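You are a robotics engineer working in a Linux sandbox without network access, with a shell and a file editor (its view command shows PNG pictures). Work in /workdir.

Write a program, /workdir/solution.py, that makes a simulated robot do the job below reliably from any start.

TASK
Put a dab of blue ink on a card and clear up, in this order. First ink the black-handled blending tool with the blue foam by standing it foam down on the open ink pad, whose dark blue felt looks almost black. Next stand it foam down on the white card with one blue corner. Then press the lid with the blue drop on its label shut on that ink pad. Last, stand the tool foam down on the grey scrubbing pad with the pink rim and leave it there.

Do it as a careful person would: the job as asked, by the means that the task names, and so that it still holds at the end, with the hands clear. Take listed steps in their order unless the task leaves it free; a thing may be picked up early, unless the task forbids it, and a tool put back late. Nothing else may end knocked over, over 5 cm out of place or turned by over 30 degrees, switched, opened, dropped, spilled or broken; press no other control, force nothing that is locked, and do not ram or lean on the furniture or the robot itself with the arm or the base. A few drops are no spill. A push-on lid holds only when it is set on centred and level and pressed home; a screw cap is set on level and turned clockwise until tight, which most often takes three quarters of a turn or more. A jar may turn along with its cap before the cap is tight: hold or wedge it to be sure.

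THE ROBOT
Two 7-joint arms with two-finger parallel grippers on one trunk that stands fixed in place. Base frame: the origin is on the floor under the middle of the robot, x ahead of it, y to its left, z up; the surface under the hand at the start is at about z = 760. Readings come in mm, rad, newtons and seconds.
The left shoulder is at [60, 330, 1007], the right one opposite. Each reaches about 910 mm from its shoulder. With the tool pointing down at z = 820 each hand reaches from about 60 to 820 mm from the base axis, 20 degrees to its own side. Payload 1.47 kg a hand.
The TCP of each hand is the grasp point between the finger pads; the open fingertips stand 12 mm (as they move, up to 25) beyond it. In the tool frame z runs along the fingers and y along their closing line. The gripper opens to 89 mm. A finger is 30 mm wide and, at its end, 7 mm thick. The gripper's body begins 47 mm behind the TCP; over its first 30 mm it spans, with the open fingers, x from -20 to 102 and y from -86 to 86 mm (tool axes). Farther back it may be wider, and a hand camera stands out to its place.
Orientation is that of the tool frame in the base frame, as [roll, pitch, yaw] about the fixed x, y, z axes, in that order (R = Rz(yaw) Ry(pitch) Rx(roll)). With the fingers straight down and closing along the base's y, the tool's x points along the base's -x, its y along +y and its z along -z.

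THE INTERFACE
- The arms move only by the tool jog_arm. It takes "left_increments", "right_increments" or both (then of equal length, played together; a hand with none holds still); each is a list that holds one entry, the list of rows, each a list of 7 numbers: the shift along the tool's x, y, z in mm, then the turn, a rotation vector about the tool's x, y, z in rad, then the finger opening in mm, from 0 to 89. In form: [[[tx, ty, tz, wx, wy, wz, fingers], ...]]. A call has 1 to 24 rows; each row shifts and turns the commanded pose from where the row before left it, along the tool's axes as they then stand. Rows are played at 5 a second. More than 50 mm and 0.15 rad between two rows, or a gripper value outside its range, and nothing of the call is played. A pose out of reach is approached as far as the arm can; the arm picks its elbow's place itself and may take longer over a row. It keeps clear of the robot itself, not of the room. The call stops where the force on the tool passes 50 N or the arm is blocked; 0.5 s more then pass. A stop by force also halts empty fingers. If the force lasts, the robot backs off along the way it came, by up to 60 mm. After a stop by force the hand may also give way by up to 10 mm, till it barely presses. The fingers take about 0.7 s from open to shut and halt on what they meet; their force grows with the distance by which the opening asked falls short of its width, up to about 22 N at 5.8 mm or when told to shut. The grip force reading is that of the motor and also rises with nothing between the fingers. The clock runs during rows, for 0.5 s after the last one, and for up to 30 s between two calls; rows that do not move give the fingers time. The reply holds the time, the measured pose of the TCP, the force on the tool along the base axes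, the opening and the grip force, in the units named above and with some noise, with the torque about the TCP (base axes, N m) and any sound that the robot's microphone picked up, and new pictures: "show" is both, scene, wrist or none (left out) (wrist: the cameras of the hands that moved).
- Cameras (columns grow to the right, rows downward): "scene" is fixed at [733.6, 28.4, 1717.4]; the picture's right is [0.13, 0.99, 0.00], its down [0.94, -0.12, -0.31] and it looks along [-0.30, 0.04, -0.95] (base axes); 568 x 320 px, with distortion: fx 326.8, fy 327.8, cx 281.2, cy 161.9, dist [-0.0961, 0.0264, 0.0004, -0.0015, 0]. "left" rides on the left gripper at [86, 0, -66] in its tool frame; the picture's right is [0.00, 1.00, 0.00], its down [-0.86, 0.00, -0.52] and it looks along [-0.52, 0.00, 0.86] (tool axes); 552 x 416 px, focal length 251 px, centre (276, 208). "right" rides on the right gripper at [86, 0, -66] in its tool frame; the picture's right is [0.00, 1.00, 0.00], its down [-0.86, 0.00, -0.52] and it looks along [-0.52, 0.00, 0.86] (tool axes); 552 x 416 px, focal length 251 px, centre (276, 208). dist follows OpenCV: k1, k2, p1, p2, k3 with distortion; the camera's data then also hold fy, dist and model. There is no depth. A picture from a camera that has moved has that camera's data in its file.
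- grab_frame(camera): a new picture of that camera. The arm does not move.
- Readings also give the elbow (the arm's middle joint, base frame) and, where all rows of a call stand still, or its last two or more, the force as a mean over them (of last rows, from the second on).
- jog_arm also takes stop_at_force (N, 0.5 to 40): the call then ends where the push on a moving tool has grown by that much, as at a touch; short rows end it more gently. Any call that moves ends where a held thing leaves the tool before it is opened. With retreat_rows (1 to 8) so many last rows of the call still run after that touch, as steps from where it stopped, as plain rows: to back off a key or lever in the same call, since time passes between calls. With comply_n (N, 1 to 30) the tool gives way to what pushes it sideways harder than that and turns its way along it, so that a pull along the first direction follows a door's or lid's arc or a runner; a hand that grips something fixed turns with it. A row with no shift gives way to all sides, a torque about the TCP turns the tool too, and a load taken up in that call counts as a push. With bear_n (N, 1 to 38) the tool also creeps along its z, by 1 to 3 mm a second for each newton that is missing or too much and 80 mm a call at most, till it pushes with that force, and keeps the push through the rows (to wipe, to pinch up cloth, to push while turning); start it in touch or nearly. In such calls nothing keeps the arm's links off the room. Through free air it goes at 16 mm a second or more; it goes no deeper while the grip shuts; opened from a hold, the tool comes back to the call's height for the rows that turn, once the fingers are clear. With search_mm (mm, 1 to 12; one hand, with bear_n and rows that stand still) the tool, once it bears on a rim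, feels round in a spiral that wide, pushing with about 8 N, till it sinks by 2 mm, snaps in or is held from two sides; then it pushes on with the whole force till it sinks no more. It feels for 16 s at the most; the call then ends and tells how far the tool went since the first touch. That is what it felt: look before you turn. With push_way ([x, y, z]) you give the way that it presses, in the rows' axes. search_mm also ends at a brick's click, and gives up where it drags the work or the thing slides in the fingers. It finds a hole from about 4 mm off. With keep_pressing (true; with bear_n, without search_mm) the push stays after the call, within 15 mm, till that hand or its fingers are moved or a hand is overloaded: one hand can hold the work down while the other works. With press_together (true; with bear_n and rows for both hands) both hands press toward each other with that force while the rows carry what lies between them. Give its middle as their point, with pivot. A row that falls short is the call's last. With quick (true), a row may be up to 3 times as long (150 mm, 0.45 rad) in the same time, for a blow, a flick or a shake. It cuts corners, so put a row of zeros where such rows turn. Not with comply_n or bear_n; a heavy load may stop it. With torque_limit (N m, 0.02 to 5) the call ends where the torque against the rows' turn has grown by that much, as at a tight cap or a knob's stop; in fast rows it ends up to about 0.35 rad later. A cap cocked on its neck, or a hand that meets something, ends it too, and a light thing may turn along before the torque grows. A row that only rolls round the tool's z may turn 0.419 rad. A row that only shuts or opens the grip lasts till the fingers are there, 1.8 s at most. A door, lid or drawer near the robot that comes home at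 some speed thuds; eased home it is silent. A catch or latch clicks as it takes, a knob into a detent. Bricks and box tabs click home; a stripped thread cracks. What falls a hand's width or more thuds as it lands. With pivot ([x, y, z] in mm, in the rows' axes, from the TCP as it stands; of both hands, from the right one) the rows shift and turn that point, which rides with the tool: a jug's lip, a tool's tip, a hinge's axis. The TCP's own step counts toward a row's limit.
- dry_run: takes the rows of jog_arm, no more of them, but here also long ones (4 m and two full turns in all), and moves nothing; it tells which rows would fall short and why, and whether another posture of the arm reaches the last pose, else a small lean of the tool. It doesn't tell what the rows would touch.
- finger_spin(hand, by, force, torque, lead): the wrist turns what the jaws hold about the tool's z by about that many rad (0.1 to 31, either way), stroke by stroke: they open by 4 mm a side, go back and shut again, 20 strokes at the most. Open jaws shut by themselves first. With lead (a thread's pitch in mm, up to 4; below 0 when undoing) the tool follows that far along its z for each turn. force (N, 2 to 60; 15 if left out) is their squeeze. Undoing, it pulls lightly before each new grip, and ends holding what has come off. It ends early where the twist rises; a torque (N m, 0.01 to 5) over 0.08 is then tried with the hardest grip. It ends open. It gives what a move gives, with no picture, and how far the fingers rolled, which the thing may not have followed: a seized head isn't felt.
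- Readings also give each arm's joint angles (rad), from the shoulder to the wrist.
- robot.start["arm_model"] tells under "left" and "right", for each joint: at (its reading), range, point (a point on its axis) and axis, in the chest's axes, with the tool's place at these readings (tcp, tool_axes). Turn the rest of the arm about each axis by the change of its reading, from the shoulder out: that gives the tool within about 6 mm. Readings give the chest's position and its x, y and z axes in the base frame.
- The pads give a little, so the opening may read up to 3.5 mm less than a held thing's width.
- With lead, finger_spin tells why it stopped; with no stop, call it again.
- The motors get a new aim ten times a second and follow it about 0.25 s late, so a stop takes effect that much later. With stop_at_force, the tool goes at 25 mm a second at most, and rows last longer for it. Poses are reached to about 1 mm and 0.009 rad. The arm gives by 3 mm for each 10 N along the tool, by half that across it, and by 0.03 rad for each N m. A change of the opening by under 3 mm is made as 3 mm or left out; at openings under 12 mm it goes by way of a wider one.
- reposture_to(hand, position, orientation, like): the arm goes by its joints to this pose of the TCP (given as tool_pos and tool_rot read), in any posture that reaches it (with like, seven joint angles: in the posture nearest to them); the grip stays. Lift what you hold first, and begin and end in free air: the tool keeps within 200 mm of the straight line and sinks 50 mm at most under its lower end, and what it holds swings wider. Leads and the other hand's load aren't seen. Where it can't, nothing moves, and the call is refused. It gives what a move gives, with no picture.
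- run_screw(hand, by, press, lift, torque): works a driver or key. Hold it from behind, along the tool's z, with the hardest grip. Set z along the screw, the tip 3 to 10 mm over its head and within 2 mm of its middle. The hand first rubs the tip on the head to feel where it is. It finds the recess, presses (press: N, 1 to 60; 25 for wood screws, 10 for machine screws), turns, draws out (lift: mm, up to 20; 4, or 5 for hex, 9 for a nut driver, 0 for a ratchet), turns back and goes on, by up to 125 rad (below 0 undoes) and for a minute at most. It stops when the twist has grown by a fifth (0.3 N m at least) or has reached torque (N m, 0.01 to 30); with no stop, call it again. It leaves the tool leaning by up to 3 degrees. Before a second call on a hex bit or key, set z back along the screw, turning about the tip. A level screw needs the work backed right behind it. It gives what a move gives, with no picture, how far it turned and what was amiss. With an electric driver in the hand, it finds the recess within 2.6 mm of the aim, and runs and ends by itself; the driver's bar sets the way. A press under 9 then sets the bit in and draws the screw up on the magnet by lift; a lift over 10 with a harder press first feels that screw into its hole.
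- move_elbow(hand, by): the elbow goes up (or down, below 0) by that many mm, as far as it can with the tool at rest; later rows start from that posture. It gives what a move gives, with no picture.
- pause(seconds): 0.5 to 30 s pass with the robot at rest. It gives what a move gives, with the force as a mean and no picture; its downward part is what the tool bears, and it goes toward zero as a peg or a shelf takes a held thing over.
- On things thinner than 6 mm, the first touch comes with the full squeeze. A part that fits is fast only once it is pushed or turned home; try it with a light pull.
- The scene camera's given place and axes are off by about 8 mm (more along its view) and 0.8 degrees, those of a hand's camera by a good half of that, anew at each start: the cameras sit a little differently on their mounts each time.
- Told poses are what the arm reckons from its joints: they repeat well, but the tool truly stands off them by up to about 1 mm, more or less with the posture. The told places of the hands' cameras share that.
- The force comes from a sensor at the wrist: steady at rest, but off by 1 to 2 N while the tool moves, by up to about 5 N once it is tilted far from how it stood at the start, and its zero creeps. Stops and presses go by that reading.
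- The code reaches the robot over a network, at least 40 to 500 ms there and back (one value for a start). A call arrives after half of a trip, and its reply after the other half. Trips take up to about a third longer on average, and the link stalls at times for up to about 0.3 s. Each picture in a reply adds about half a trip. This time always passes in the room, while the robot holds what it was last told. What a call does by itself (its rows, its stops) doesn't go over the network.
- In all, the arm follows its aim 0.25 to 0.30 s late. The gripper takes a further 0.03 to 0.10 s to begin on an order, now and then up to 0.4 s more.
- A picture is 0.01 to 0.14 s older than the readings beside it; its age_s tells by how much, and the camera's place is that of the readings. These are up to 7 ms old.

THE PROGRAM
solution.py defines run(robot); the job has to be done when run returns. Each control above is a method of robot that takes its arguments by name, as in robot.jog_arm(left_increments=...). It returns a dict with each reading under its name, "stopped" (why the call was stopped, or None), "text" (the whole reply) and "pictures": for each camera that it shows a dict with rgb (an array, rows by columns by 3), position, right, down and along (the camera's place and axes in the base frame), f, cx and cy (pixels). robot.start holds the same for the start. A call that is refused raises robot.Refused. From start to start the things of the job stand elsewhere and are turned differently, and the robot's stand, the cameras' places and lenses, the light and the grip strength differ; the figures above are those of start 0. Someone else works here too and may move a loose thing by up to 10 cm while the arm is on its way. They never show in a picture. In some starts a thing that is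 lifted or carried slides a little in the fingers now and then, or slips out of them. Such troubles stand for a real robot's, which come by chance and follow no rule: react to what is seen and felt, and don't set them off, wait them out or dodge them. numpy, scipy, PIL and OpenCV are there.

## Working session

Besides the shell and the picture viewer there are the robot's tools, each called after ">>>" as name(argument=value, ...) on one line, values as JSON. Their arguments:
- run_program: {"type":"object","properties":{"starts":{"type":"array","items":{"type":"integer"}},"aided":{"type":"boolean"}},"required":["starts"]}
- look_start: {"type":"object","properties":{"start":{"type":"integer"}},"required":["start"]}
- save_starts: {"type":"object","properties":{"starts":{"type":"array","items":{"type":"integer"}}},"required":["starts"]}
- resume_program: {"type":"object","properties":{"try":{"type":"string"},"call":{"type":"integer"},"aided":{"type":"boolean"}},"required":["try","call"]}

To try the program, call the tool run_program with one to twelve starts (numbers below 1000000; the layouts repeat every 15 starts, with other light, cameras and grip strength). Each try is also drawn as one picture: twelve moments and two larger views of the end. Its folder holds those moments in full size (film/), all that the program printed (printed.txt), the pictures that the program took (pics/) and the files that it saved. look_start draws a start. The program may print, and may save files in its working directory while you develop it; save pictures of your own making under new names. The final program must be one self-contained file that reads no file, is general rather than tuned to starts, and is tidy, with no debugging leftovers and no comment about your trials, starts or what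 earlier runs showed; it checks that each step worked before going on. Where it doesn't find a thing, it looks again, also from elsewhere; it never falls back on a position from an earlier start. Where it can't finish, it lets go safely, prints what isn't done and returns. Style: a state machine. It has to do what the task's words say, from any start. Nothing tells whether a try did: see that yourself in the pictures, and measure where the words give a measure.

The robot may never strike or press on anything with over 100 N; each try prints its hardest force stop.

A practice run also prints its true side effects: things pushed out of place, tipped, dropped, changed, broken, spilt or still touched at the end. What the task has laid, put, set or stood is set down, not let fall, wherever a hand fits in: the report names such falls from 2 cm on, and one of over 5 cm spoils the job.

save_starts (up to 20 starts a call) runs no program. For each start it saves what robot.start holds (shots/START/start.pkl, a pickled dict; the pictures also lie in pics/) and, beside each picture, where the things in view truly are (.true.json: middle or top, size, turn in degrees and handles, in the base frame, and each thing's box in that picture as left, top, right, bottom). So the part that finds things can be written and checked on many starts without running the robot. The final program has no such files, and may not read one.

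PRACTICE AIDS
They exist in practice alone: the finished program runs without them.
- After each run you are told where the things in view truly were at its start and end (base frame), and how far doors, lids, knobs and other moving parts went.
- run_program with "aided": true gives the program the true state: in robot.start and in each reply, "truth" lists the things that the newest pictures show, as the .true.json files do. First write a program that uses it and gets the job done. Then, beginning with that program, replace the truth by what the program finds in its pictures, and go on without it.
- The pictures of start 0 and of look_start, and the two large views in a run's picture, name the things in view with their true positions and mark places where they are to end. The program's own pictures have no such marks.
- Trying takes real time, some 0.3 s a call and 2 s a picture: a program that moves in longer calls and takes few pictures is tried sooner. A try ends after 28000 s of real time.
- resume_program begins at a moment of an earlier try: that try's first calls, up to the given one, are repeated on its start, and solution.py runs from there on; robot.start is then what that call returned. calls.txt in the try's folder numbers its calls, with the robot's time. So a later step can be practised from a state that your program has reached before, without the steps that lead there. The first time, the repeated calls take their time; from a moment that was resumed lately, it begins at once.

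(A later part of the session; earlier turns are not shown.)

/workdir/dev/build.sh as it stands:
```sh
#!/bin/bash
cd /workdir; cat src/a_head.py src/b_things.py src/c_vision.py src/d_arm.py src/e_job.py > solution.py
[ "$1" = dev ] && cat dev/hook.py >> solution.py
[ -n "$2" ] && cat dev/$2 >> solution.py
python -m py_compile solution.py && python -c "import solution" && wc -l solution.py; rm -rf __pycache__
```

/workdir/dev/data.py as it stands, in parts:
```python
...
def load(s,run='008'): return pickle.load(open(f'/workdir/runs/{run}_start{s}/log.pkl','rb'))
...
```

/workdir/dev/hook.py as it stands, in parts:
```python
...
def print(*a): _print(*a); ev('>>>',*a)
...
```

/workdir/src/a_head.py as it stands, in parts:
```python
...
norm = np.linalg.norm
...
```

```bash
cd /workdir && head -c 29000 src/e_job.py
```

```text
# ------------------------------------------------------------------- the job

TOLD_DESK = 760.0
CARRY_HEIGHT = 28            # over the desk: a load is carried just over the flat things
TRAVEL_HEIGHT = 112          # an empty hand passes over a tool that stands on a pad
LOOK_HEIGHT = 100
TOUCH = 3.5                  # N
SNAP_FORCE = 38              # the lid is shut at this push at the latest
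TRIES = 10                   # for each step
STEPS_OF_JOB = {PAD: 'stand the tool on the ink pad', CARD: 'stand the tool on the card',
                LID: 'press the lid shut on the ink pad', SCRUBBER: 'leave the tool on the scrubbing pad'}

# Views that tell a camera's mounting apart from the desk's height: shift of
# the spot looked at (ahead, inward), distance, and yaw and lean in degrees.
SURVEY = [(0, 80, 380, 0, 31), (-60, -90, 380, 0, 31), (-60, 60, 230, -85, 5),
          (-60, 0, 220, 0, 0), (30, -60, 230, 85, 5), (40, 0, 220, 0, 50)]
LOOKOUTS = [(600, -150), (650, 150), (480, -330), (480, 330), (450, 0), (760, 0), (720, -300), (760, 300)]


class Job:
    """The state machine. Each state is a method that returns the next state."""

    def __init__(self, robot):
        self.robot = robot
        self.arms = [Arm(robot, 'right'), Arm(robot, 'left')]
        self.arm = self.arms[0]           # the one at work; the other one is parked
        self.desk = TOLD_DESK
        self.poses = {}                   # where each thing was seen last
        self.todo = list(STEPS_OF_JOB)
        self.tries = self.misses = 0
        self.taken_at = None              # the hand's pose where it took its load
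        self.errand = None                # where the tool in the hand is to go
        self.lid_pressed = False

    def run(self):
        state = self.next_step
        while state:
            try:
                state = state()
            except (Trouble, self.robot.Refused) as trouble:
                print(f'{state.__name__}: {trouble}')
                self.misses += 1
                state = {self.recover: self.next_step, self.finish: None}.get(state, self.recover)
        for step in self.todo:
            print('Not done:', STEPS_OF_JOB[step])
        if not self.todo:
            print('All done.')

    # ---- states

    def next_step(self):
        self.tries += 1
        if not self.todo or self.tries > TRIES:
            return self.finish
        if not all(arm.calibrated for arm in self.arms):
            return self.survey
        return self.inspect_lid if self.todo[0] is LID else self.inspect_tool

    def survey(self):
        """Calibrate one hand camera, and find in its pictures what they show."""
        self.use(next(arm for arm in reversed(self.arms) if not arm.calibrated))
        arm = self.arm
        middle = np.array([620, 130 * arm.side, self.desk])
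        views = []
        for ahead, inward, distance, yaw, lean in SURVEY:
            spot = middle + [ahead, -inward * arm.side, 0]
            self.travel(arm.aimed_at(spot, distance, arm.direction(middle) + arm.side * rad(yaw), rad(lean)))
            views.append(arm.look())
        arm.mount, self.desk = calibrate(views, middle)
        arm.calibrated = True
        for thing in (TOOL, PAD, CARD, LID, SCRUBBER):
            sights = [(search(view, thing, self.desk, self.poses.get(thing)), view) for view in views]
            sights = [(norm(pose.p - view.eye.p), pose) for pose, view in sights if pose]
            if sights:
                self.poses[thing] = min(sights, key=lambda sight: sight[0])[1]
        self.tries = 0
        return self.next_step

    def inspect_tool(self):
        """See how the tool stands or lies, and with that whether the step is done."""
        view = self.find_tool()
        target = self.todo[0]
        if target in self.poses and self.stands_on(target):
            self.follow(view, target)
            if self.stands_on(target):
                self.step_done()
                if not self.todo or self.todo[0] is LID:
                    return self.next_step
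        self.find(self.todo[0])
        return self.take_tool

    def take_tool(self):
        arm, grasp, opening, self.errand = self.plan_tool()
        self.use(arm)
        planned = self.poses[TOOL]
        self.travel(grasp.shifted(50 * UP), opening)
        matcher = Matcher(TOOL, [arm.look()], planned.p)
        seen = matcher.refine(planned, SLIDE[:2] if planned.tilt < UPRIGHT else SLIDE)
        if not matcher.accepts(seen, 0.4) or norm(seen.p - planned.p) > 12:
            raise Trouble('the tool is not where it was')
        self.poses[TOOL] = seen
        self.grasp(TOOL, seen * planned.inverse() * grasp, 7, 36)
        return self.place_tool

    def place_tool(self):
        """Carry the tool to its place, look at both once more, and set it down."""
        arm = self.arm
        target, spot, upright = self.errand
        for attempt in range(6):
            if target:
                spot = self.spot_on(target)
            goal = self.plan_rest(arm, arm.pose, arm.held, spot, upright, 3 if attempt else 0.7)
            if goal is None:
                raise Trouble('the place for the tool is out of reach')
            hover = goal.shifted(max(14, self.desk + CARRY_HEIGHT - spot[2]) * UP)
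            error = (arm.pose * arm.held).p - (hover * arm.held).p
            if attempt and norm(error[:2]) < 6 and angle_between(arm.pose, hover) < 0.1:
                break
            self.travel(hover)
            view = self.look()
            if target and not self.follow(view, target):
                raise Trouble(f'the {target.name} is not where it was')
        else:
            raise Trouble('the tool did not come to rest over its place')
        arm.move(hover, within=1.2)
        if not arm.lower(goal.p[2] - 9, TOUCH, 15):
            raise Trouble('the tool met nothing to rest on')
        if arm.pose.p[2] > goal.p[2] + 9:
            raise Trouble('the tool met something on its way down')
        self.release()
        return self.next_step

    def inspect_lid(self):
        """See where the lid is, and with that what is left to do about it."""
        lid = self.find_lid()
        height = lid.p[2] - self.desk
        seated = lid.tilt < rad(2.1) and 3 < height < SEAT_HEIGHT + 2.8
        if height < 3:
            self.find(PAD)
        elif seated or PAD not in self.poses or norm(lid.p - self.poses[PAD].p) > 80:
            self.poses[PAD] = level(np.r_[lid.p[:2], self.desk], lid.yaw)
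        if not seated:
            self.lid_pressed = False
            return self.take_lid
        if not self.lid_pressed:
            return self.press_lid
        self.step_done()
        return self.next_step

    def take_lid(self):
        arm, grasp = self.plan_lid()
        self.use(arm)
        planned = self.poses[LID]
        self.travel(grasp.shifted(45 * UP), LID_OPENING)
        self.grasp(LID, self.lid_still_there(arm.look()) * planned.inverse() * grasp, 67.3, 72)
        return self.seat_lid

    def seat_lid(self):
        """Hook one lowered corner of the lid over the pad's rim, draw it tight, and level the lid.

        The light pad slides into that corner, which takes up the error of measuring.
        """
        arm = self.arm
        seat = min(self.seats(self.measure_pad()), key=lambda seat: angle_between(seat, arm.pose * arm.held))

        def hooked(corner, outward, up, tilt):
            lid = turn(swing_to(corner * [0.07, 0.105, 0] * tilt + UP))
            pivot = corner * SLEEVE_CORNER
            return seat * hand_at(pivot + corner * [outward, outward, up], lid, pivot) * arm.held.inverse()

        corner = min((np.array([x, y, 1]) for x in (-1, 1) for y in (-1, 1)),
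                     key=lambda corner: self.cost(arm, hooked(corner, 0, 0, 1), OPEN, (TOOL,)))
        arm.move(hooked(corner, 1.7, CARRY_HEIGHT - SEAT_HEIGHT, 1))
        self.look()
        arm.move(hooked(corner, 1.7, 13, 1), within=0.6)
        low = hooked(corner, 1.7, 1.4, 1).p[2]
        if arm.lower(low, TOUCH, 8) and arm.pose.p[2] > low + 2.5:
            raise Trouble('the lid met the rim of the ink pad')
        stages = [(0, 1.4, 1), (-1.5, 1.4, 1), (-3, 1.4, 1), (-3, 1.4, 1),
                  (-3.4, 1.4, 0.7), (-3.8, 1.4, 0.4), (-4.2, 1.4, 0), (-4.2, 0.7, 0), (-4.2, 0, 0), (-4.2, 0, 0)]
        arm.play([hooked(corner, *stage) for stage in stages], stop_at_force=2 * TOUCH)
        self.release()
        return self.next_step

    def press_lid(self):
        """Press on the middle of the lid with the shut fingers till it snaps."""
        planned = self.poses[LID]
        arm, press = self.plan_press()
        self.use(arm)
        self.travel(press.shifted(35 * UP), OPEN)
        press = press.shifted((self.lid_still_there(arm.look()).p - planned.p) * [1, 1, 0])
        arm.grip = 0
        arm.move(press.shifted(20 * UP))
        arm.move(press.shifted(3 * UP), within=1.5)
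        self.lid_pressed = arm.press(press.p[2], SNAP_FORCE) or arm.heard_snap
        return self.next_step

    def recover(self):
        """Set down what the hand still holds, if it can where that was taken, and draw the hand up."""
        arm = self.arm
        if arm.holds():
            with contextlib.suppress(Trouble):
                self.travel(self.taken_at.shifted(14 * UP))
        if arm.holds():
            with contextlib.suppress(Trouble):
                gap = arm.pose(arm.points())[:, 2].min() - self.desk
                arm.lower(arm.pose.p[2] - gap - 5, TOUCH, 40)
        self.release()
        return self.next_step

    def finish(self):
        self.park()
        return None

    def step_done(self):
        print('Done:', STEPS_OF_JOB[self.todo.pop(0)])
        self.tries = 0

    # ---- moving

    def use(self, arm):
        """Make this the arm at work, with the other one out of its way."""
        other = self.arms[arm is self.arms[0]]
        if not other.parked:
            self.arm = other
            self.park()
        self.arm = arm

    def park(self):
        place = np.array([400, 600 * self.arm.side, self.desk + 240])
        self.travel(Pose(place, attitude(self.arm.direction(place), 0)))
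        self.arm.parked = True

    def travel(self, goal, opening=OPEN):
        """Go up as far as needed, over to the goal and down to it."""
        arm = self.arm
        points = arm.points()
        way = arm.way(arm.pose, goal, arm.held(arm.load.middle) if arm.load else np.zeros(3))
        for height in (CARRY_HEIGHT, TRAVEL_HEIGHT) if arm.load else (TRAVEL_HEIGHT,):
            raised = [pose.shifted(max(0, self.desk + height - pose(points)[:, 2].min()) * UP) for pose in way]
            if arm.load is not LID or not any(self.touches(pose(points), TOOL) for pose in raised):
                break
        if raised[0].p[2] > way[0].p[2] + 5:
            arm.move(raised[0])
        if not arm.load:
            arm.grip = opening
        arm.move(*raised[1:], raised[-1], goal)

    def grasp(self, thing, grasp, least, most):
        """Come straight down to the grasp and shut the fingers."""
        arm = self.arm
        arm.move(Pose(np.r_[grasp.p[:2], arm.pose.p[2] - 10], grasp.R), within=0.9)
        if arm.lower(grasp.p[2], TOUCH + 1, 5):
            if arm.pose.p[2] > grasp.p[2] + 7:
                raise Trouble(f'the fingers met something over the {thing.name}')
            arm.rise(2.5)
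        self.taken_at = arm.pose
        arm.take(thing, self.poses[thing], least, most)
        del self.poses[thing]

    def release(self):
        """Open the fingers and draw the hand straight up."""
        arm = self.arm
        if arm.load:
            pose = arm.pose * arm.held
            self.poses[arm.load] = pose if arm.holds() else level(np.r_[pose.p[:2], self.desk], pose.yaw)
        arm.let_go()
        arm.rise(max(0, self.desk + TRAVEL_HEIGHT - arm.pose(arm.points())[:, 2].min()))

    # ---- looking

    def look(self):
        """A view of the working hand; a load is measured anew in it, and then left out."""
        arm = self.arm
        view = arm.look()
        if arm.load:
            pose = find_in_hand(view, arm.load, view.hand * arm.held)
            if pose:
                arm.held = view.hand.inverse() * pose
            view.hide(arm.load.body, view.hand * arm.held)
        if TOOL in self.poses and self.todo[0] is LID:
            view.hide(TOOL.body, self.poses[TOOL])
        return view

    def look_at(self, spot, distance, unlike=None):
        """A view of the spot, by the working hand if that reaches: from above, or else unlike a given view."""
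        spot = np.r_[spot[:2], self.desk]
        side = (0, 30, -30)[self.misses % 3]      # after a miss, from another side
        options = []
        for arm, yaw, lean in itertools.product(self.arms, range(-60, 61, 30), (5, 22, 31, 40, 50, 60)):
            pose = arm.aimed_at(spot, distance, arm.direction(spot) + rad(yaw), rad(lean))
            along = (pose * arm.lens).R[:, 2]
            too_low = self.desk + LOOK_HEIGHT - pose(arm.points())[:, 2].min()
            pose = pose.shifted(along / along[2] * max(0, too_low))
            if unlike is None or along @ unlike.eye.R[:, 2] < np.cos(rad(24)):
                cost = arm.strain(pose) + abs(lean - 31) / 20 + abs(yaw - side) / 30 + 3 * (arm is not self.arm)
                options.append((cost, arm, pose))
        cost, arm, pose = min(options, key=lambda option: option[0])
        if np.isfinite(cost):
            self.use(arm)
            self.travel(pose)
        return self.look()

    def find(self, thing, distance=250):
        """Look for a thing where it was, then from higher up, then all over the desk."""
        last = self.poses.get(thing)
        lookouts = [(spot, 400) for spot in LOOKOUTS]
        if last:
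            lookouts.sort(key=lambda lookout: norm(lookout[0] - last.p[:2]))
            lookouts = [(last.p, distance), (last.p - [30, 0, 0], 380)] + lookouts
        for spot, height in lookouts:
            view = self.look_at(spot, height)
            pose = search(view, thing, self.desk, last)
            if pose and height > distance:
                view = self.look_at(pose.p, distance)
                pose = search(view, thing, self.desk, pose)
            if pose:
                self.poses[thing] = pose
                return view
        raise Trouble(f'the {thing.name} is nowhere to be seen')

    def follow(self, view, thing):
        """Bring a flat thing's pose up to date from a view. Tells whether the view shows it."""
        last = self.poses[thing]
        matcher = Matcher(thing, [view], last.p)
        pose = matcher.refine(last, SLIDE)
        if norm(pose.p - last.p) > 8 or not matcher.accepts(pose, 0.3):
            pose = search(view, thing, self.desk, last)
        if pose:
            self.poses[thing] = pose
        return pose is not None

    def find_tool(self):
        """Measure the tool in two views from above. Gives the last view, with the tool left out."""
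        self.use(self.arm_for(TOOL))
        for _ in range(3):
            first = self.find(TOOL, 240)
            rough = self.poses[TOOL]
            matcher = Matcher(TOOL, [first, self.look_at(rough.p, 240, first)], rough.p)
            ray = (first.eye.p - rough.p) / (first.eye.p - rough.p)[2]
            pose = max((rough.shifted(z * ray) for z in range(-16, 21, 4)), key=matcher.score)
            pose = matcher.refine(pose, tool_ways(pose))
            if matcher.accepts(pose, 0.5):
                self.poses[TOOL] = pose
                first.hide(TOOL.body, pose)
                return first
            self.misses += 1
        raise Trouble('the tool could not be measured')

    def find_lid(self):
        self.use(self.arm_for(LID))
        for distance in (210, 240, 280):
            view = self.find(LID, distance)
            if self.trace_lid(view):
                return self.poses[LID]
            self.misses += 1
        raise Trouble('the lid could not be measured')

    def measure_pad(self):
        """The exact pose of the open pad, from a view that also shows the lid in the hand."""
        for _ in range(4):
            before = self.poses[PAD]
            plan = self.plan_seat(self.arm, self.arm.held)
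            if plan is None:
                raise Trouble('the ink pad is out of reach')
            self.travel(plan[1])
            view = self.look()
            if not self.follow(view, PAD):
                raise Trouble('the ink pad is not where it was')
            pad = trace(view, PAD, self.poses[PAD], FLAT_DOUBT)
            if pad and norm(pad.p - before.p) < 12 and abs(pad.p[2] - self.desk) < 4:
                return pad
        raise Trouble('the ink pad could not be measured')

    def trace_lid(self, view):
        """Bring the lid's pose up to date from a view. Tells whether it is still about where it was."""
        last = self.poses[LID]
        pose = trace(view, LID, last, FREE_DOUBT)
        if pose and pose.p[2] < self.desk + 2.5:
            pose = level(np.r_[pose.p[:2], self.desk], pose.yaw)
        if pose:
            self.poses[LID] = pose
        return pose is not None and norm((pose.p - last.p)[:2]) < 10

    def lid_still_there(self, view):
        if not self.trace_lid(view):
            raise Trouble('the lid is not where it was')
        return self.poses[LID]

    def stands_on(self, target):
        tool = self.poses[TOOL]
        foot = self.poses[target].inverse()(tool.p)
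        room = (FELT if target is PAD else target.size[:2]) / 2 - 12
        return tool.tilt < UPRIGHT and all(np.abs(foot[:2]) < room) and abs(foot[2] - target.height) < 7

    # ---- planning

    def arm_for(self, thing):
        """The arm that is nearer to a thing; for the tool, also to where it has to go."""
        places = [self.poses[t].p for t in (thing, self.todo[0] if thing is TOOL else PAD) if t in self.poses]
        if not places:
            return self.arm
        return min(self.arms, key=lambda arm: max(norm(p - arm.shoulder) for p in places) - 90 * (arm is self.arm))

    def touches(self, points, thing):
        if thing not in self.poses:
            return False
        gap = np.abs(self.poses[thing].inverse()(points) - thing.middle) - thing.size / 2
        return bool((gap.max(1) < (8 if thing is TOOL else 2)).any())

    def cost(self, arm, pose, opening, beside):
        """How awkward a pose is for the arm, and how near it brings the hand to the things beside."""
        strain = arm.strain(pose)
        if not np.isfinite(strain):
            return strain
        fingers, body = (pose(points) for points in hand_points(opening))
        if body[:, 2].min() < self.desk + 21 or any(self.touches(body, thing) for thing in beside):
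            return np.inf
        return strain + sum(20 if thing is TOOL else 4 for thing in beside if self.touches(fingers, thing))

    def spot_on(self, target):
        """Where the tool is to stand: in the middle, but on the card away from the lid's work."""
        pose = self.poses[target]
        if target is not CARD:
            return pose([0, 0, target.height])
        others = [self.poses[thing].p for thing in (PAD, LID) if thing in self.poses]
        spots = [pose([x, y, CARD.height]) for x in range(-36, 37, 6) for y in range(-24, 25, 6)]
        return min(spots, key=lambda s: norm(s - pose.p) + sum(3 * max(0, 150 - norm(s - p)) for p in others))

    def free_spot(self):
        """A bare place on the desk that both arms reach well."""
        middle = np.array([550, 0, self.desk])
        view = self.look_at(middle, 400)
        grid = np.dstack(np.meshgrid(np.arange(400, 720, 4.0), np.arange(-220, 220, 4.0), self.desk))
        taken = np.max([view.colour[name] for name in ('black', 'pale', 'pink')], 0) > 0
        bare = cv2.medianBlur(sample(np.uint8(~taken) * view.free, view.project(grid)), 3)
        room = 4 * cv2.distanceTransform(bare, cv2.DIST_L2, 5)
        cost = norm(grid - middle, axis=2) + 0.5 * norm(grid - self.poses[TOOL].p, axis=2) - 8 * np.minimum(room, 75)
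        return grid.reshape(-1, 3)[cost.argmin()]

    def tool_grasps(self):
        """The ways to take the tool as it stands or lies: (cost, pose of the hand, opening)."""
        tool = self.poses[TOOL]
        if tool.tilt < UPRIGHT:
            for yaw, lean in itertools.product(range(-120, 121, 15), (0, 12, 24, 36)):
                yield lean / 20, hand_at(tool(BULB), attitude(rad(yaw), rad(lean)), [0, 0, 3]), 64
            return
        foam_side = bearing(-tool.R[:, 2])
        for lean in (52, 46, 58):      # by the bulb, so aslant that the tool can be stood up
            corner = np.r_[tool(BULB)[:2], max(tool(BULB)[2] - 8, self.desk + 1.5)] + 1.5 * heading(foam_side)
            yield abs(lean - 52) / 6, hand_at(corner, attitude(foam_side, rad(lean)), finger_corner(18)), 40
        for yaw, lean in itertools.product((foam_side, foam_side + np.pi), (0, 12, 24, 36)):      # by the drum
            yield 2 + lean / 20, hand_at(tool(DRUM), attitude(yaw, rad(lean)), [-lean / 8, 0, 16]), 52

    def plan_rest(self, arm, hand, held, spot, upright, turn_cost=0.7):
        """The best pose for the hand to set the tool down in: upright, or lying with the foam ahead."""
        tool = hand * held
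        if upright:
            rests = [Pose(spot, turn(rad(spin) * UP) @ turn(-swing_to(tool.R[:, 2])) @ tool.R)
                     for spin in range(0, 360, 8)]
        else:
            turns = [turn((rad(yaw) - bearing(-tool.R[:, 2])) * UP) @ tool.R for yaw in range(-45, 46, 15)]
            rests = [hand_at(spot + LYING_HEIGHT * UP, R, DRUM) for R in turns]
        poses = [rest * held.inverse() for rest in rests]
        costs = [self.cost(arm, pose, 30, (PAD, LID, SCRUBBER)) + turn_cost * angle_between(pose, hand)
                 for pose in poses]
        return poses[np.argmin(costs)] if np.isfinite(min(costs)) else None

    def plan_tool(self):
        """Choose arm, grasp, opening and errand: straight to the target, or else by way of a free spot."""
        target = self.todo[0]
        options = [(cost + self.cost(arm, pose, opening, (PAD, LID, SCRUBBER)) + (arm is not self.arm),
                    arm, pose, opening) for cost, pose, opening in self.tool_grasps() for arm in self.arms]
        options = sorted((option for option in options if np.isfinite(option[0])), key=lambda option: option[0])
        spot = None
        for target, upright in ((target, True), (None, True), (None, False)):
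            if target is None and spot is None:
                spot = self.free_spot()
            for _, arm, pose, opening in options:
                place = self.spot_on(target) if target else spot
                if self.plan_rest(arm, pose, pose.inverse() * self.poses[TOOL], place, upright):
                    return arm, pose, opening, (target, spot, upright)
        raise Trouble('there is no way to take the tool')

    @staticmethod
    def seats(pad):
        """The lid's poses on the pad, either way round."""
        return [pad * level(SEAT_HEIGHT * UP, yaw) for yaw in (0, np.pi)]

    def plan_seat(self, arm, held):
        """The cost of the better way to seat the lid, and the pose from which to measure for it."""
        options = []
        for lid, back in itertools.product(self.seats(self.poses[PAD]), (70, 50)):
            seat = lid * held.inverse()
            ahead = heading(swing_and_twist(seat.R)[1])
            lookout = seat.shifted((CARRY_HEIGHT - SEAT_HEIGHT) * UP - back * ahead)
            cost = self.cost(arm, seat, OPEN, (TOOL,)) + self.cost(arm, lookout, 70, (TOOL,)) - back / 40
            if np.isfinite(cost) and not self.touches((lookout * held)(LID.body[0]), TOOL):
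                options.append((cost, lookout))
        return min(options, key=lambda option: option[0], default=None)

    def plan_lid(self):
        lid = self.poses[LID]
        options = []
        for arm, yaw, lean, shift in itertools.product(self.arms, (0, np.pi), (15, 24, 33, 42, 50), (0, 15, 30)):
            grasp = lid * level([0, 0, 0], yaw) * hand_at([-shift, 0, 0], attitude(0, rad(lean)), finger_corner(69))
            cost = self.cost(arm, grasp, LID_OPENING, (TOOL, PAD, SCRUBBER)) + abs(lean - 20) / 12 + shift / 12
            seat = self.plan_seat(arm, grasp.inverse() * lid) if np.isfinite(cost) else None
            if seat:
                options.append((cost + seat[0], arm, grasp))
        if not options:
            raise Trouble('there is no way to take the lid to the ink pad')
        return min(options, key=lambda option: option[0])[1:]

    def plan_press(self):
        top = self.poses[LID](LID.height * UP)
        options = []
        for arm, yaw, lean in itertools.product(self.arms, range(-120, 121, 20), (0, 15, 30)):
            pose = hand_at(top, attitude(rad(yaw), rad(lean)), finger_corner(0) * [bool(lean), 1, 1])
            options.append((self.cost(arm, pose, OPEN, (TOOL,)) + lean / 10 + 2 * (arm is not self.arm), arm, pose))
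        cost, arm, pose = min(options, key=lambda option: option[0])
        if not np.isfinite(cost):
            raise Trouble('there is no way to press the lid')
        return arm, pose


def run(robot):
    Job(robot).run()
```

```bash
cd /workdir && dev/build.sh dev && cat dev/hook.py && cat dev/ev.sh && ls runs | tail -5
```

```text
1333 solution.py


# ==== development hook ====
import pickle, time, os, traceback
NAMES={PAD:'blue ink pad',LID:'blue ink pad lid',CARD:'white card with a blue corner',SCRUBBER:'stamp scrubbing pad',TOOL:'blending tool for blue ink'}
LOG=[]; TRUTH={}; EV=[]
def ev(*a):
    EV.append(' '.join(str(np.round(x,1).tolist()) if isinstance(x,(np.ndarray,float,np.floating,list,tuple)) else str(x) for x in a))
def true_pose(th):
    T=TRUTH
    if NAMES[th] not in T or (th is TOOL and 'blue foam pad' not in T): return None
    t=T[NAMES[th]]
    if th is CARD:
        c=np.array(t['own_corners']); return level([*c.mean(0)[:2],760],bearing(c[3]-c[0]+c[2]-c[1]))
    if th is TOOL:
        f=np.array(T['blue foam pad']['centre']); a=np.array(t['centre'])-f; a/=norm(a)
        return Pose(f-3*a,turn(swing_to(a)))
    return level([*t['centre'][:2],t['centre'][2]-th.height/2],rad(t['yaw']))
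def cmp(tag,th,pose):
    tp=true_pose(th)
    if pose is None: return ev('  ',tag,th.name,'NONE')
    if tp is None: return ev('  ',tag,th.name,pose.p,'tilt',np.degrees(pose.tilt))
    a=np.degrees(np.arccos(min(1,pose.R[:,2]@tp.R[:,2])) if th is TOOL else wrap(2*(pose.yaw-tp.yaw))/2)
    ev('  ',tag,th.name,pose.p,'tilt',np.degrees(pose.tilt),'err',pose.p-tp.p,a,'truetilt',TRUTH[NAMES[th]].get('tilt'))
class Spy:
    def __init__(s,r): s.r=r; s.start=r.start; s.Refused=r.Refused; s.n=0; s.t=0
    def __getattr__(s,k):
        def f(**kw):
            r=getattr(s.r,k)(**kw); s.n+=1; s.t=r.get('time',s.t)
            for t in r.get('truth',[]): TRUTH[t['name']]=t
            if s.n>520: raise KeyboardInterrupt
            if k=='jog_arm':
                h='left' if 'left_increments' in kw else 'right'; rows=kw[h+'_increments'][0]
                CALLS.append(f"{s.n} {STATE[0]} {h[0]} rows {len(rows)} {kw.get('stop_at_force','')} grip {rows[-1][6]} goal {GOAL[0].p.round(1).tolist()} off {(r[h+'_tool_pos']-GOAL[0].p).round(1).tolist()} F {r[h+'_force']} T {r[h+'_wrist_torque']} open {r[h+'_opening']} gf {r[h+'_grasp_force']} q {r[h+'_joint angles']} t {s.t} {str(r['stopped'])[:60]}")
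            heard=[l for l in r['text'].split('\n') if 'heard' in l]
            if r.get('stopped') or heard:
                h='left' if 'left_increments' in kw else 'right'
                ev('   call',s.n,k,'STOP',str(r.get('stopped'))[:150],heard and heard[0][:80],np.array(r.get(h+'_tool_pos',0)),'F',np.array(r.get(h+'_force',0)),'T',np.array(r.get(h+'_wrist_torque',0))*1000,'open',r.get(h+'_opening'))
            if k=='grab_frame':
                a=[a for a in JOB.arms if a.name==kw['camera']][0]; pic=dict(r['pictures'][a.name]); pic['rgb']=cv2.imencode('.png',np.asarray(pic['rgb']))[1]
                LOG.append(dict(pic=pic,hand=a.name,lens=(a.lens.p,a.lens.R),opening=a.reading('opening'),truth=dict(TRUTH),state=STATE[0],call=s.n,load=a.load and a.load.name,held=a.load and (a.held.p,a.held.R),poses={t.name:(p.p,p.R) for t,p in JOB.poses.items()}))
            return r
        return f
STATE=['']; CALLS=[]; GOAL=[None]
def wrapm(cls,name,after=None,before=None):
    f=getattr(cls,name)
    @functools.wraps(f)
    def g(self,*a,**k):
        if before: before(self,*a,**k)
        r=f(self,*a,**k)
        if after: after(self,r,*a,**k)
        return r
    setattr(cls,name,g)
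for n in 'survey inspect_tool take_tool place_tool inspect_lid take_lid seat_lid press_lid recover finish'.split():
    def b(self,n=n): STATE[0]=n; ev(n,self.arm.name[0],'call',self.robot.n,'t',float(self.robot.t),'pic',len(LOG))
    wrapm(Job,n,before=b)
wrapm(Arm,'play',None,lambda s,poses,*a,**k:GOAL.__setitem__(0,poses[-1]))
def deg(R): s,t=swing_and_twist(R); return np.degrees([t,norm(s)])
wrapm(Job,'survey',lambda s,r:[ev('   mount',s.arm.mount[:3],np.degrees(s.arm.mount[3:]).round(2).tolist().__str__(),s.desk)]+[cmp('survey',t,p) for t,p in s.poses.items()])
wrapm(Job,'find_tool',lambda s,r:cmp('two views',TOOL,s.poses[TOOL]))
wrapm(Job,'find_lid',lambda s,r:cmp('traced',LID,r))
wrapm(Job,'measure_pad',lambda s,r:cmp('traced',PAD,r))
wrapm(Arm,'press',lambda s,r,*a:ev('   pressed',r,'snap',s.heard_snap))
wrapm(Job,'follow',lambda s,r,v,t:cmp('follow',t,s.poses[t] if r else None))
wrapm(Job,'grasp',lambda s,r,t,g,*a:ev('   gripped',s.arm.name,s.arm.reading('opening'),'yaw,lean',deg(g.R),'off',s.arm.pose.p-g.p),lambda s,t,*a:cmp('before grasp',t,s.poses[t]))
wrapm(Job,'release',None,lambda s:s.arm.load and ev('   release at',(s.arm.pose*s.arm.held).p,'tilt',np.degrees((s.arm.pose*s.arm.held).tilt),'yaw,lean',deg(s.arm.pose.R),'F',np.array(s.arm.reading('force')),'rel pad',s.poses[PAD].inverse()((s.arm.pose*s.arm.held).p).round(2).tolist().__str__() if s.arm.load is LID else ''))
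_fih=find_in_hand
def find_in_hand(view,thing,expected):
    r=_fih(view,thing,expected); cmp('in hand',thing,r)
    if r: ev('      slid',view.hand.R.T@(r.p-expected.p),np.degrees(Rotation.from_matrix(view.hand.R.T@r.R@expected.R.T@view.hand.R).as_rotvec()))
    return r
_print=print
def print(*a): _print(*a); ev('>>>',*a)
def run(robot):
    global JOB
    for t in robot.start.get('truth',[]): TRUTH[t['name']]=t
    JOB=Job(Spy(robot)); t=time.process_time()
    try: JOB.run()
    except BaseException: print(traceback.format_exc())
    _print('calls',JOB.robot.n,'pics',len(LOG),'time',JOB.robot.t,'cpu',round(time.process_time()-t))
    open('moves.txt','w').write('\n'.join(CALLS)+'\n')
    open('events.txt','w').write('\n'.join(EV)+'\n')
    pickle.dump(dict(log=LOG,desk=JOB.desk,mount={a.name:a.mount for a in JOB.arms},hue={a.name:a.hue for a in JOB.arms}),open('log.pkl','wb'))
#!/bin/bash
# ev.sh RUN FROMPATTERN N
sed -n "/$2/,\$p" /workdir/runs/$1/events.txt | sed 's/jog_arm STOP stopped in row [0-9]* ([a-z ]*): the force on the tool changed.*along as t*h*/touch/; s/blending tool/tool/; s/open ink pad/pad/; s/ \[\] / /' | cut -c1-${W:-170} | head -${3:-60}
013_start6
014_start3
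014_start5
015_start3
015_start5
```

```bash
cd /workdir && python - <<'E'
import json,glob,numpy as np
for s in range(15):
    T={}
    for f in glob.glob(f'shots/{s}/pics/*.true.json')+glob.glob(f'shots/{s}/*.true.json'):
        d=json.load(open(f))
        d=d if isinstance(d,list) else d.get('things',d.get('truth'))
        for t in d: T[t['name']]=t
    g=lambda n: np.array(T[n]['centre'][:2]) if n in T else np.array([np.nan]*2)
    c,p,l,sc,t=g('white card with a blue corner'),g('blue ink pad'),g('blue ink pad lid'),g('stamp scrubbing pad'),g('blending tool for blue ink')
    print(s,'card',c.round(),'pad',p.round(),'lid',l.round(),'scr',sc.round(),'tool',t.round(),'c-p',round(np.linalg.norm(c-p)),'c-l',round(np.linalg.norm(c-l)))
E
```

```text
0 card [689.  27.] pad [615. 142.] lid [784. 201.] scr [ 413. -134.] tool [703. -56.] c-p 137 c-l 198
1 card [639.  27.] pad [645. 158.] lid [734. 201.] scr [ 630. -244.] tool [653. -56.] c-p 131 c-l 198
2 card [689. -24.] pad [587. 107.] lid [784. 151.] scr [ 447. -162.] tool [ 703. -106.] c-p 166 c-l 199
3 card [689. -24.] pad [645. 119.] lid [784. 151.] scr [ 570. -329.] tool [ 703. -106.] c-p 150 c-l 199Traceback (most recent call last):
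  File "<stdin>", line 10, in <module>
ValueError: cannot convert float NaN to integer
```

>>> run_program(starts=[3,4,7,10], aided=true)

```text
start 3: the program ran to its end; ended at 269 s after 144 calls; force stops 0; side effects: none; picture: runs/016_start3/film.png
truly, at the start (base frame, mm): blending tool for blue ink middle [703.0, -106.0, 773.0], turned -84.0 degrees; blue ink pad middle [645.0, 119.0, 768.0], turned -163.0 degrees; white card with a blue corner middle [689.0, -24.0, 761.0], its own corners [[620.0, 31.0, 760.0], [619.0, -77.0, 760.0], [759.0, -78.0, 760.0], [759.0, 30.0, 760.0]], 100% lying open; stamp scrubbing pad middle [570.0, -329.0, 767.0], turned 46.0 degrees; blue foam pad middle [742.0, -101.0, 779.0], turned -84.0 degrees; ink roller middle [667.0, -470.0, 767.0], turned -90.0 degrees; blue ink pad lid middle [784.0, 151.0, 767.0], turned -64.0 degrees; cream card middle [670.0, 465.0, 761.0], its own corners [[602.0, 521.0, 760.0], [598.0, 413.0, 760.0], [738.0, 408.0, 760.0], [742.0, 516.0, 760.0]], 100% lying open; rubber roller middle [734.0, -470.0, 776.0], turned to 1.8 degrees (shut 0.0, open 360.0)
truly, at the end (base frame, mm): blending tool for blue ink middle [570.0, -328.0, 816.0], turned -163.0 degrees; white card with a blue corner middle [689.0, -24.0, 761.0], its own corners [[619.0, 31.0, 760.0], [619.0, -77.0, 760.0], [759.0, -78.0, 760.0], [759.0, 30.0, 760.0]], 100% lying open; stamp scrubbing pad middle [570.0, -329.0, 767.0], turned 46.0 degrees; ink roller middle [667.0, -470.0, 767.0], turned -90.0 degrees; craft heat tool middle [696.0, -585.0, 785.0], turned -90.0 degrees; cream card middle [670.0, 465.0, 761.0], its own corners [[602.0, 521.0, 760.0], [598.0, 413.0, 760.0], [738.0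, 408.0, 760.0], [742.0, 516.0, 760.0]], 100% lying open; blue foam pad middle [570.0, -328.0, 777.0], turned -163.0 degrees; rubber roller middle [734.0, -470.0, 776.0], turned to 1.8 degrees (shut 0.0, open 360.0)
truly, parts that move: rubber roller turns from 0 (shut) to 360 (open) degrees: 1.8 at the start, 1.8 to 1.8 on the way, 1.8 at the end; heat tool switch turns from -12 (shut) to 12 (open) degrees: -12 at the start, -12 to -12 on the way, -12 at the end; stamping platform lid turns from 0 (shut) to 171 (open) degrees: -0.5 at the start, -0.5 to -0.5 on the way, -0.5 at the end
Done: stand the tool on the ink pad
Done: stand the tool on the card
Done: press the lid shut on the ink pad
Done: leave the tool on the scrubbing pad
All done.
calls 144 pics 39 time 268.5 cpu 20

start 4: the program ran to its end; ended at 242 s after 131 calls; force stops 0; side effects: none; picture: runs/016_start4/film.png
truly, at the start (base frame, mm): blending tool for blue ink middle [753.0, -156.0, 773.0], turned -84.0 degrees; blue ink pad middle [690.0, 43.0, 768.0], turned -124.0 degrees; white card with a blue corner middle [739.0, -74.0, 761.0], its own corners [[670.0, -19.0, 760.0], [669.0, -127.0, 760.0], [809.0, -128.0, 760.0], [809.0, -20.0, 760.0]], 100% lying open; stamp scrubbing pad middle [655.0, -255.0, 767.0], turned -171.0 degrees; blue foam pad middle [791.0, -151.0, 779.0], turned -84.0 degrees
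truly, at the end (base frame, mm): blending tool for blue ink middle [759.0, -102.0, 803.0], turned -168.0 degrees; blue ink pad middle [702.0, 41.0, 768.0], turned -117.0 degrees; white card with a blue corner middle [754.0, -81.0, 760.0], its own corners [[685.0, -25.0, 760.0], [683.0, -133.0, 760.0], [823.0, -136.0, 760.0], [825.0, -28.0, 760.0]], 100% lying open; stamp scrubbing pad middle [655.0, -255.0, 767.0], turned -171.0 degrees; stamping platform lid middle [728.0, 630.0, 773.0], turned to -0.5 degrees (shut 0.0, open 171.0); stamping platform middle [731.0, 630.0, 769.0], turned -90.0 degrees; cream card middle [720.0, 415.0, 761.0], its own corners [[652.0, 471.0, 760.0], [648.0, 363.0, 760.0], [788.0, 358.0, 760.0], [792.0, 466.0, 760.0]], 100% lying open
truly, parts that move: rubber roller turns from 0 (shut) to 360 (open) degrees: 1.8 at the start, 1.8 to 1.8 on the way, 1.8 at the end; heat tool switch turns from -12 (shut) to 12 (open) degrees: -12 at the start, -12 to -12 on the way, -12 at the end; stamping platform lid turns from 0 (shut) to 171 (open) degrees: -0.5 at the start, -0.5 to -0.5 on the way, -0.5 at the end
Done: stand the tool on the ink pad
Done: stand the tool on the card
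seat_lid: the lid slipped out of the fingers
take_lid: there is no way to take the lid to the ink pad
take_lid: there is no way to take the lid to the ink pad
take_lid: there is no way to take the lid to the ink pad
take_lid: there is no way to take the lid to the ink pad
take_lid: there is no way to take the lid to the ink pad
take_lid: there is no way to take the lid to the ink pad
take_lid: there is no way to take the lid to the ink pad
take_lid: there is no way to take the lid to the ink pad
take_lid: there is no way to take the lid to the ink pad
Not done: press the lid shut on the ink pad
Not done: leave the tool on the scrubbing pad
calls 131 pics 36 time 242.0 cpu 18

start 7: the program ran to its end; ended at 270 s after 150 calls; force stops 0; side effects: none; picture: runs/016_start7/film.png
truly, at the start (base frame, mm): blending tool for blue ink middle [753.0, -156.0, 773.0], turned -84.0 degrees; blue ink pad middle [665.0, 48.0, 768.0], turned -7.0 degrees; white card with a blue corner middle [739.0, -74.0, 761.0], its own corners [[670.0, -19.0, 760.0], [669.0, -127.0, 760.0], [809.0, -128.0, 760.0], [809.0, -20.0, 760.0]], 100% lying open; stamp scrubbing pad middle [577.0, -208.0, 767.0], turned -161.0 degrees; cream card middle [720.0, 415.0, 761.0], its own corners [[652.0, 471.0, 760.0], [648.0, 363.0, 760.0], [788.0, 358.0, 760.0], [792.0, 466.0, 760.0]], 100% lying open; ink roller middle [717.0, -520.0, 767.0], turned -90.0 degrees; blue foam pad middle [791.0, -151.0, 779.0], turned -84.0 degrees; blue ink pad lid middle [834.0, 101.0, 767.0], turned -64.0 degrees
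truly, at the end (base frame, mm): blending tool for blue ink middle [576.0, -207.0, 816.0], turned -163.0 degrees; white card with a blue corner middle [739.0, -74.0, 761.0], its own corners [[670.0, -19.0, 760.0], [669.0, -127.0, 760.0], [809.0, -128.0, 760.0], [809.0, -20.0, 760.0]], 100% lying open; stamp scrubbing pad middle [577.0, -208.0, 767.0], turned -161.0 degrees; ink roller middle [717.0, -520.0, 767.0], turned -90.0 degrees; stamping platform lid middle [728.0, 630.0, 773.0], turned to -0.5 degrees (shut 0.0, open 171.0); stamping platform middle [731.0, 630.0, 769.0], turned -90.0 degrees; embosser lever middle [717.0, -840.0, 875.0], turned to -0.0 degrees (shut 0.0, open 33.0); craft heat tool middle [746.0, -635.0, 785.0], turned -90.0 degrees; cream card middle [720.0, 415.0, 761.0], its own corners [[652.0, 471.0, 760.0], [648.0, 363.0, 760.0], [788.0, 358.0, 760.0], [792.0, 466.0, 760.0]], 100% lying open; heat tool switch middle [805.0, -636.0, 815.0], turned to -12.0 degrees (shut -12.0, open 12.0)
truly, parts that move: rubber roller turns from 0 (shut) to 360 (open) degrees: 1.8 at the start, 1.8 to 1.8 on the way, 1.8 at the end; heat tool switch turns from -12 (shut) to 12 (open) degrees: -12 at the start, -12 to -12 on the way, -12 at the end; embosser lever turns from 0 (shut) to 33 (open) degrees: -0 at the start, -0 to -0 on the way, -0 at the end; stamping platform lid turns from 0 (shut) to 171 (open) degrees: -0.5 at the start, -0.5 to -0.5 on the way, -0.5 at the end; tool stand turntable turns from 0 (shut) to 360 (open) degrees: -0 at the start, -0 to -0 on the way, -0 at the end
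Done: stand the tool on the ink pad
Done: stand the tool on the card
Done: press the lid shut on the ink pad
Done: leave the tool on the scrubbing pad
All done.
calls 150 pics 39 time 270.2 cpu 19

start 10: the program ran to its end; ended at 301 s after 149 calls; force stops 0; side effects: none; picture: runs/016_start10/film.png
truly, at the start (base frame, mm): blending tool for blue ink middle [753.0, -156.0, 773.0], turned -84.0 degrees; blue ink pad middle [745.0, 58.0, 768.0], turned -59.0 degrees; white card with a blue corner middle [739.0, -74.0, 761.0], its own corners [[670.0, -19.0, 760.0], [669.0, -127.0, 760.0], [809.0, -128.0, 760.0], [809.0, -20.0, 760.0]], 100% lying open; stamp scrubbing pad middle [596.0, -200.0, 767.0], turned 160.0 degrees
truly, at the end (base frame, mm): blending tool for blue ink middle [595.0, -199.0, 816.0], turned 176.0 degrees; blue ink pad middle [739.0, 71.0, 768.0], turned -60.0 degrees; white card with a blue corner middle [739.0, -73.0, 761.0], its own corners [[669.0, -19.0, 760.0], [669.0, -127.0, 760.0], [809.0, -127.0, 760.0], [809.0, -19.0, 760.0]], 100% lying open; stamp scrubbing pad middle [596.0, -200.0, 767.0], turned 160.0 degrees; ink roller middle [717.0, -520.0, 767.0], turned -90.0 degrees; craft heat tool middle [746.0, -635.0, 785.0], turned -90.0 degrees; heat tool switch middle [805.0, -636.0, 815.0], turned to -12.0 degrees (shut -12.0, open 12.0)
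truly, parts that move: rubber roller turns from 0 (shut) to 360 (open) degrees: 1.8 at the start, 1.8 to 1.8 on the way, 1.8 at the end; heat tool switch turns from -12 (shut) to 12 (open) degrees: -12 at the start, -12 to -12 on the way, -12 at the end; stamping platform lid turns from 0 (shut) to 171 (open) degrees: -0.5 at the start, -0.5 to -0.5 on the way, -0.5 at the end
Done: stand the tool on the ink pad
Done: stand the tool on the card
Done: press the lid shut on the ink pad
Done: leave the tool on the scrubbing pad
All done.
calls 149 pics 40 time 301.0 cpu 20
```

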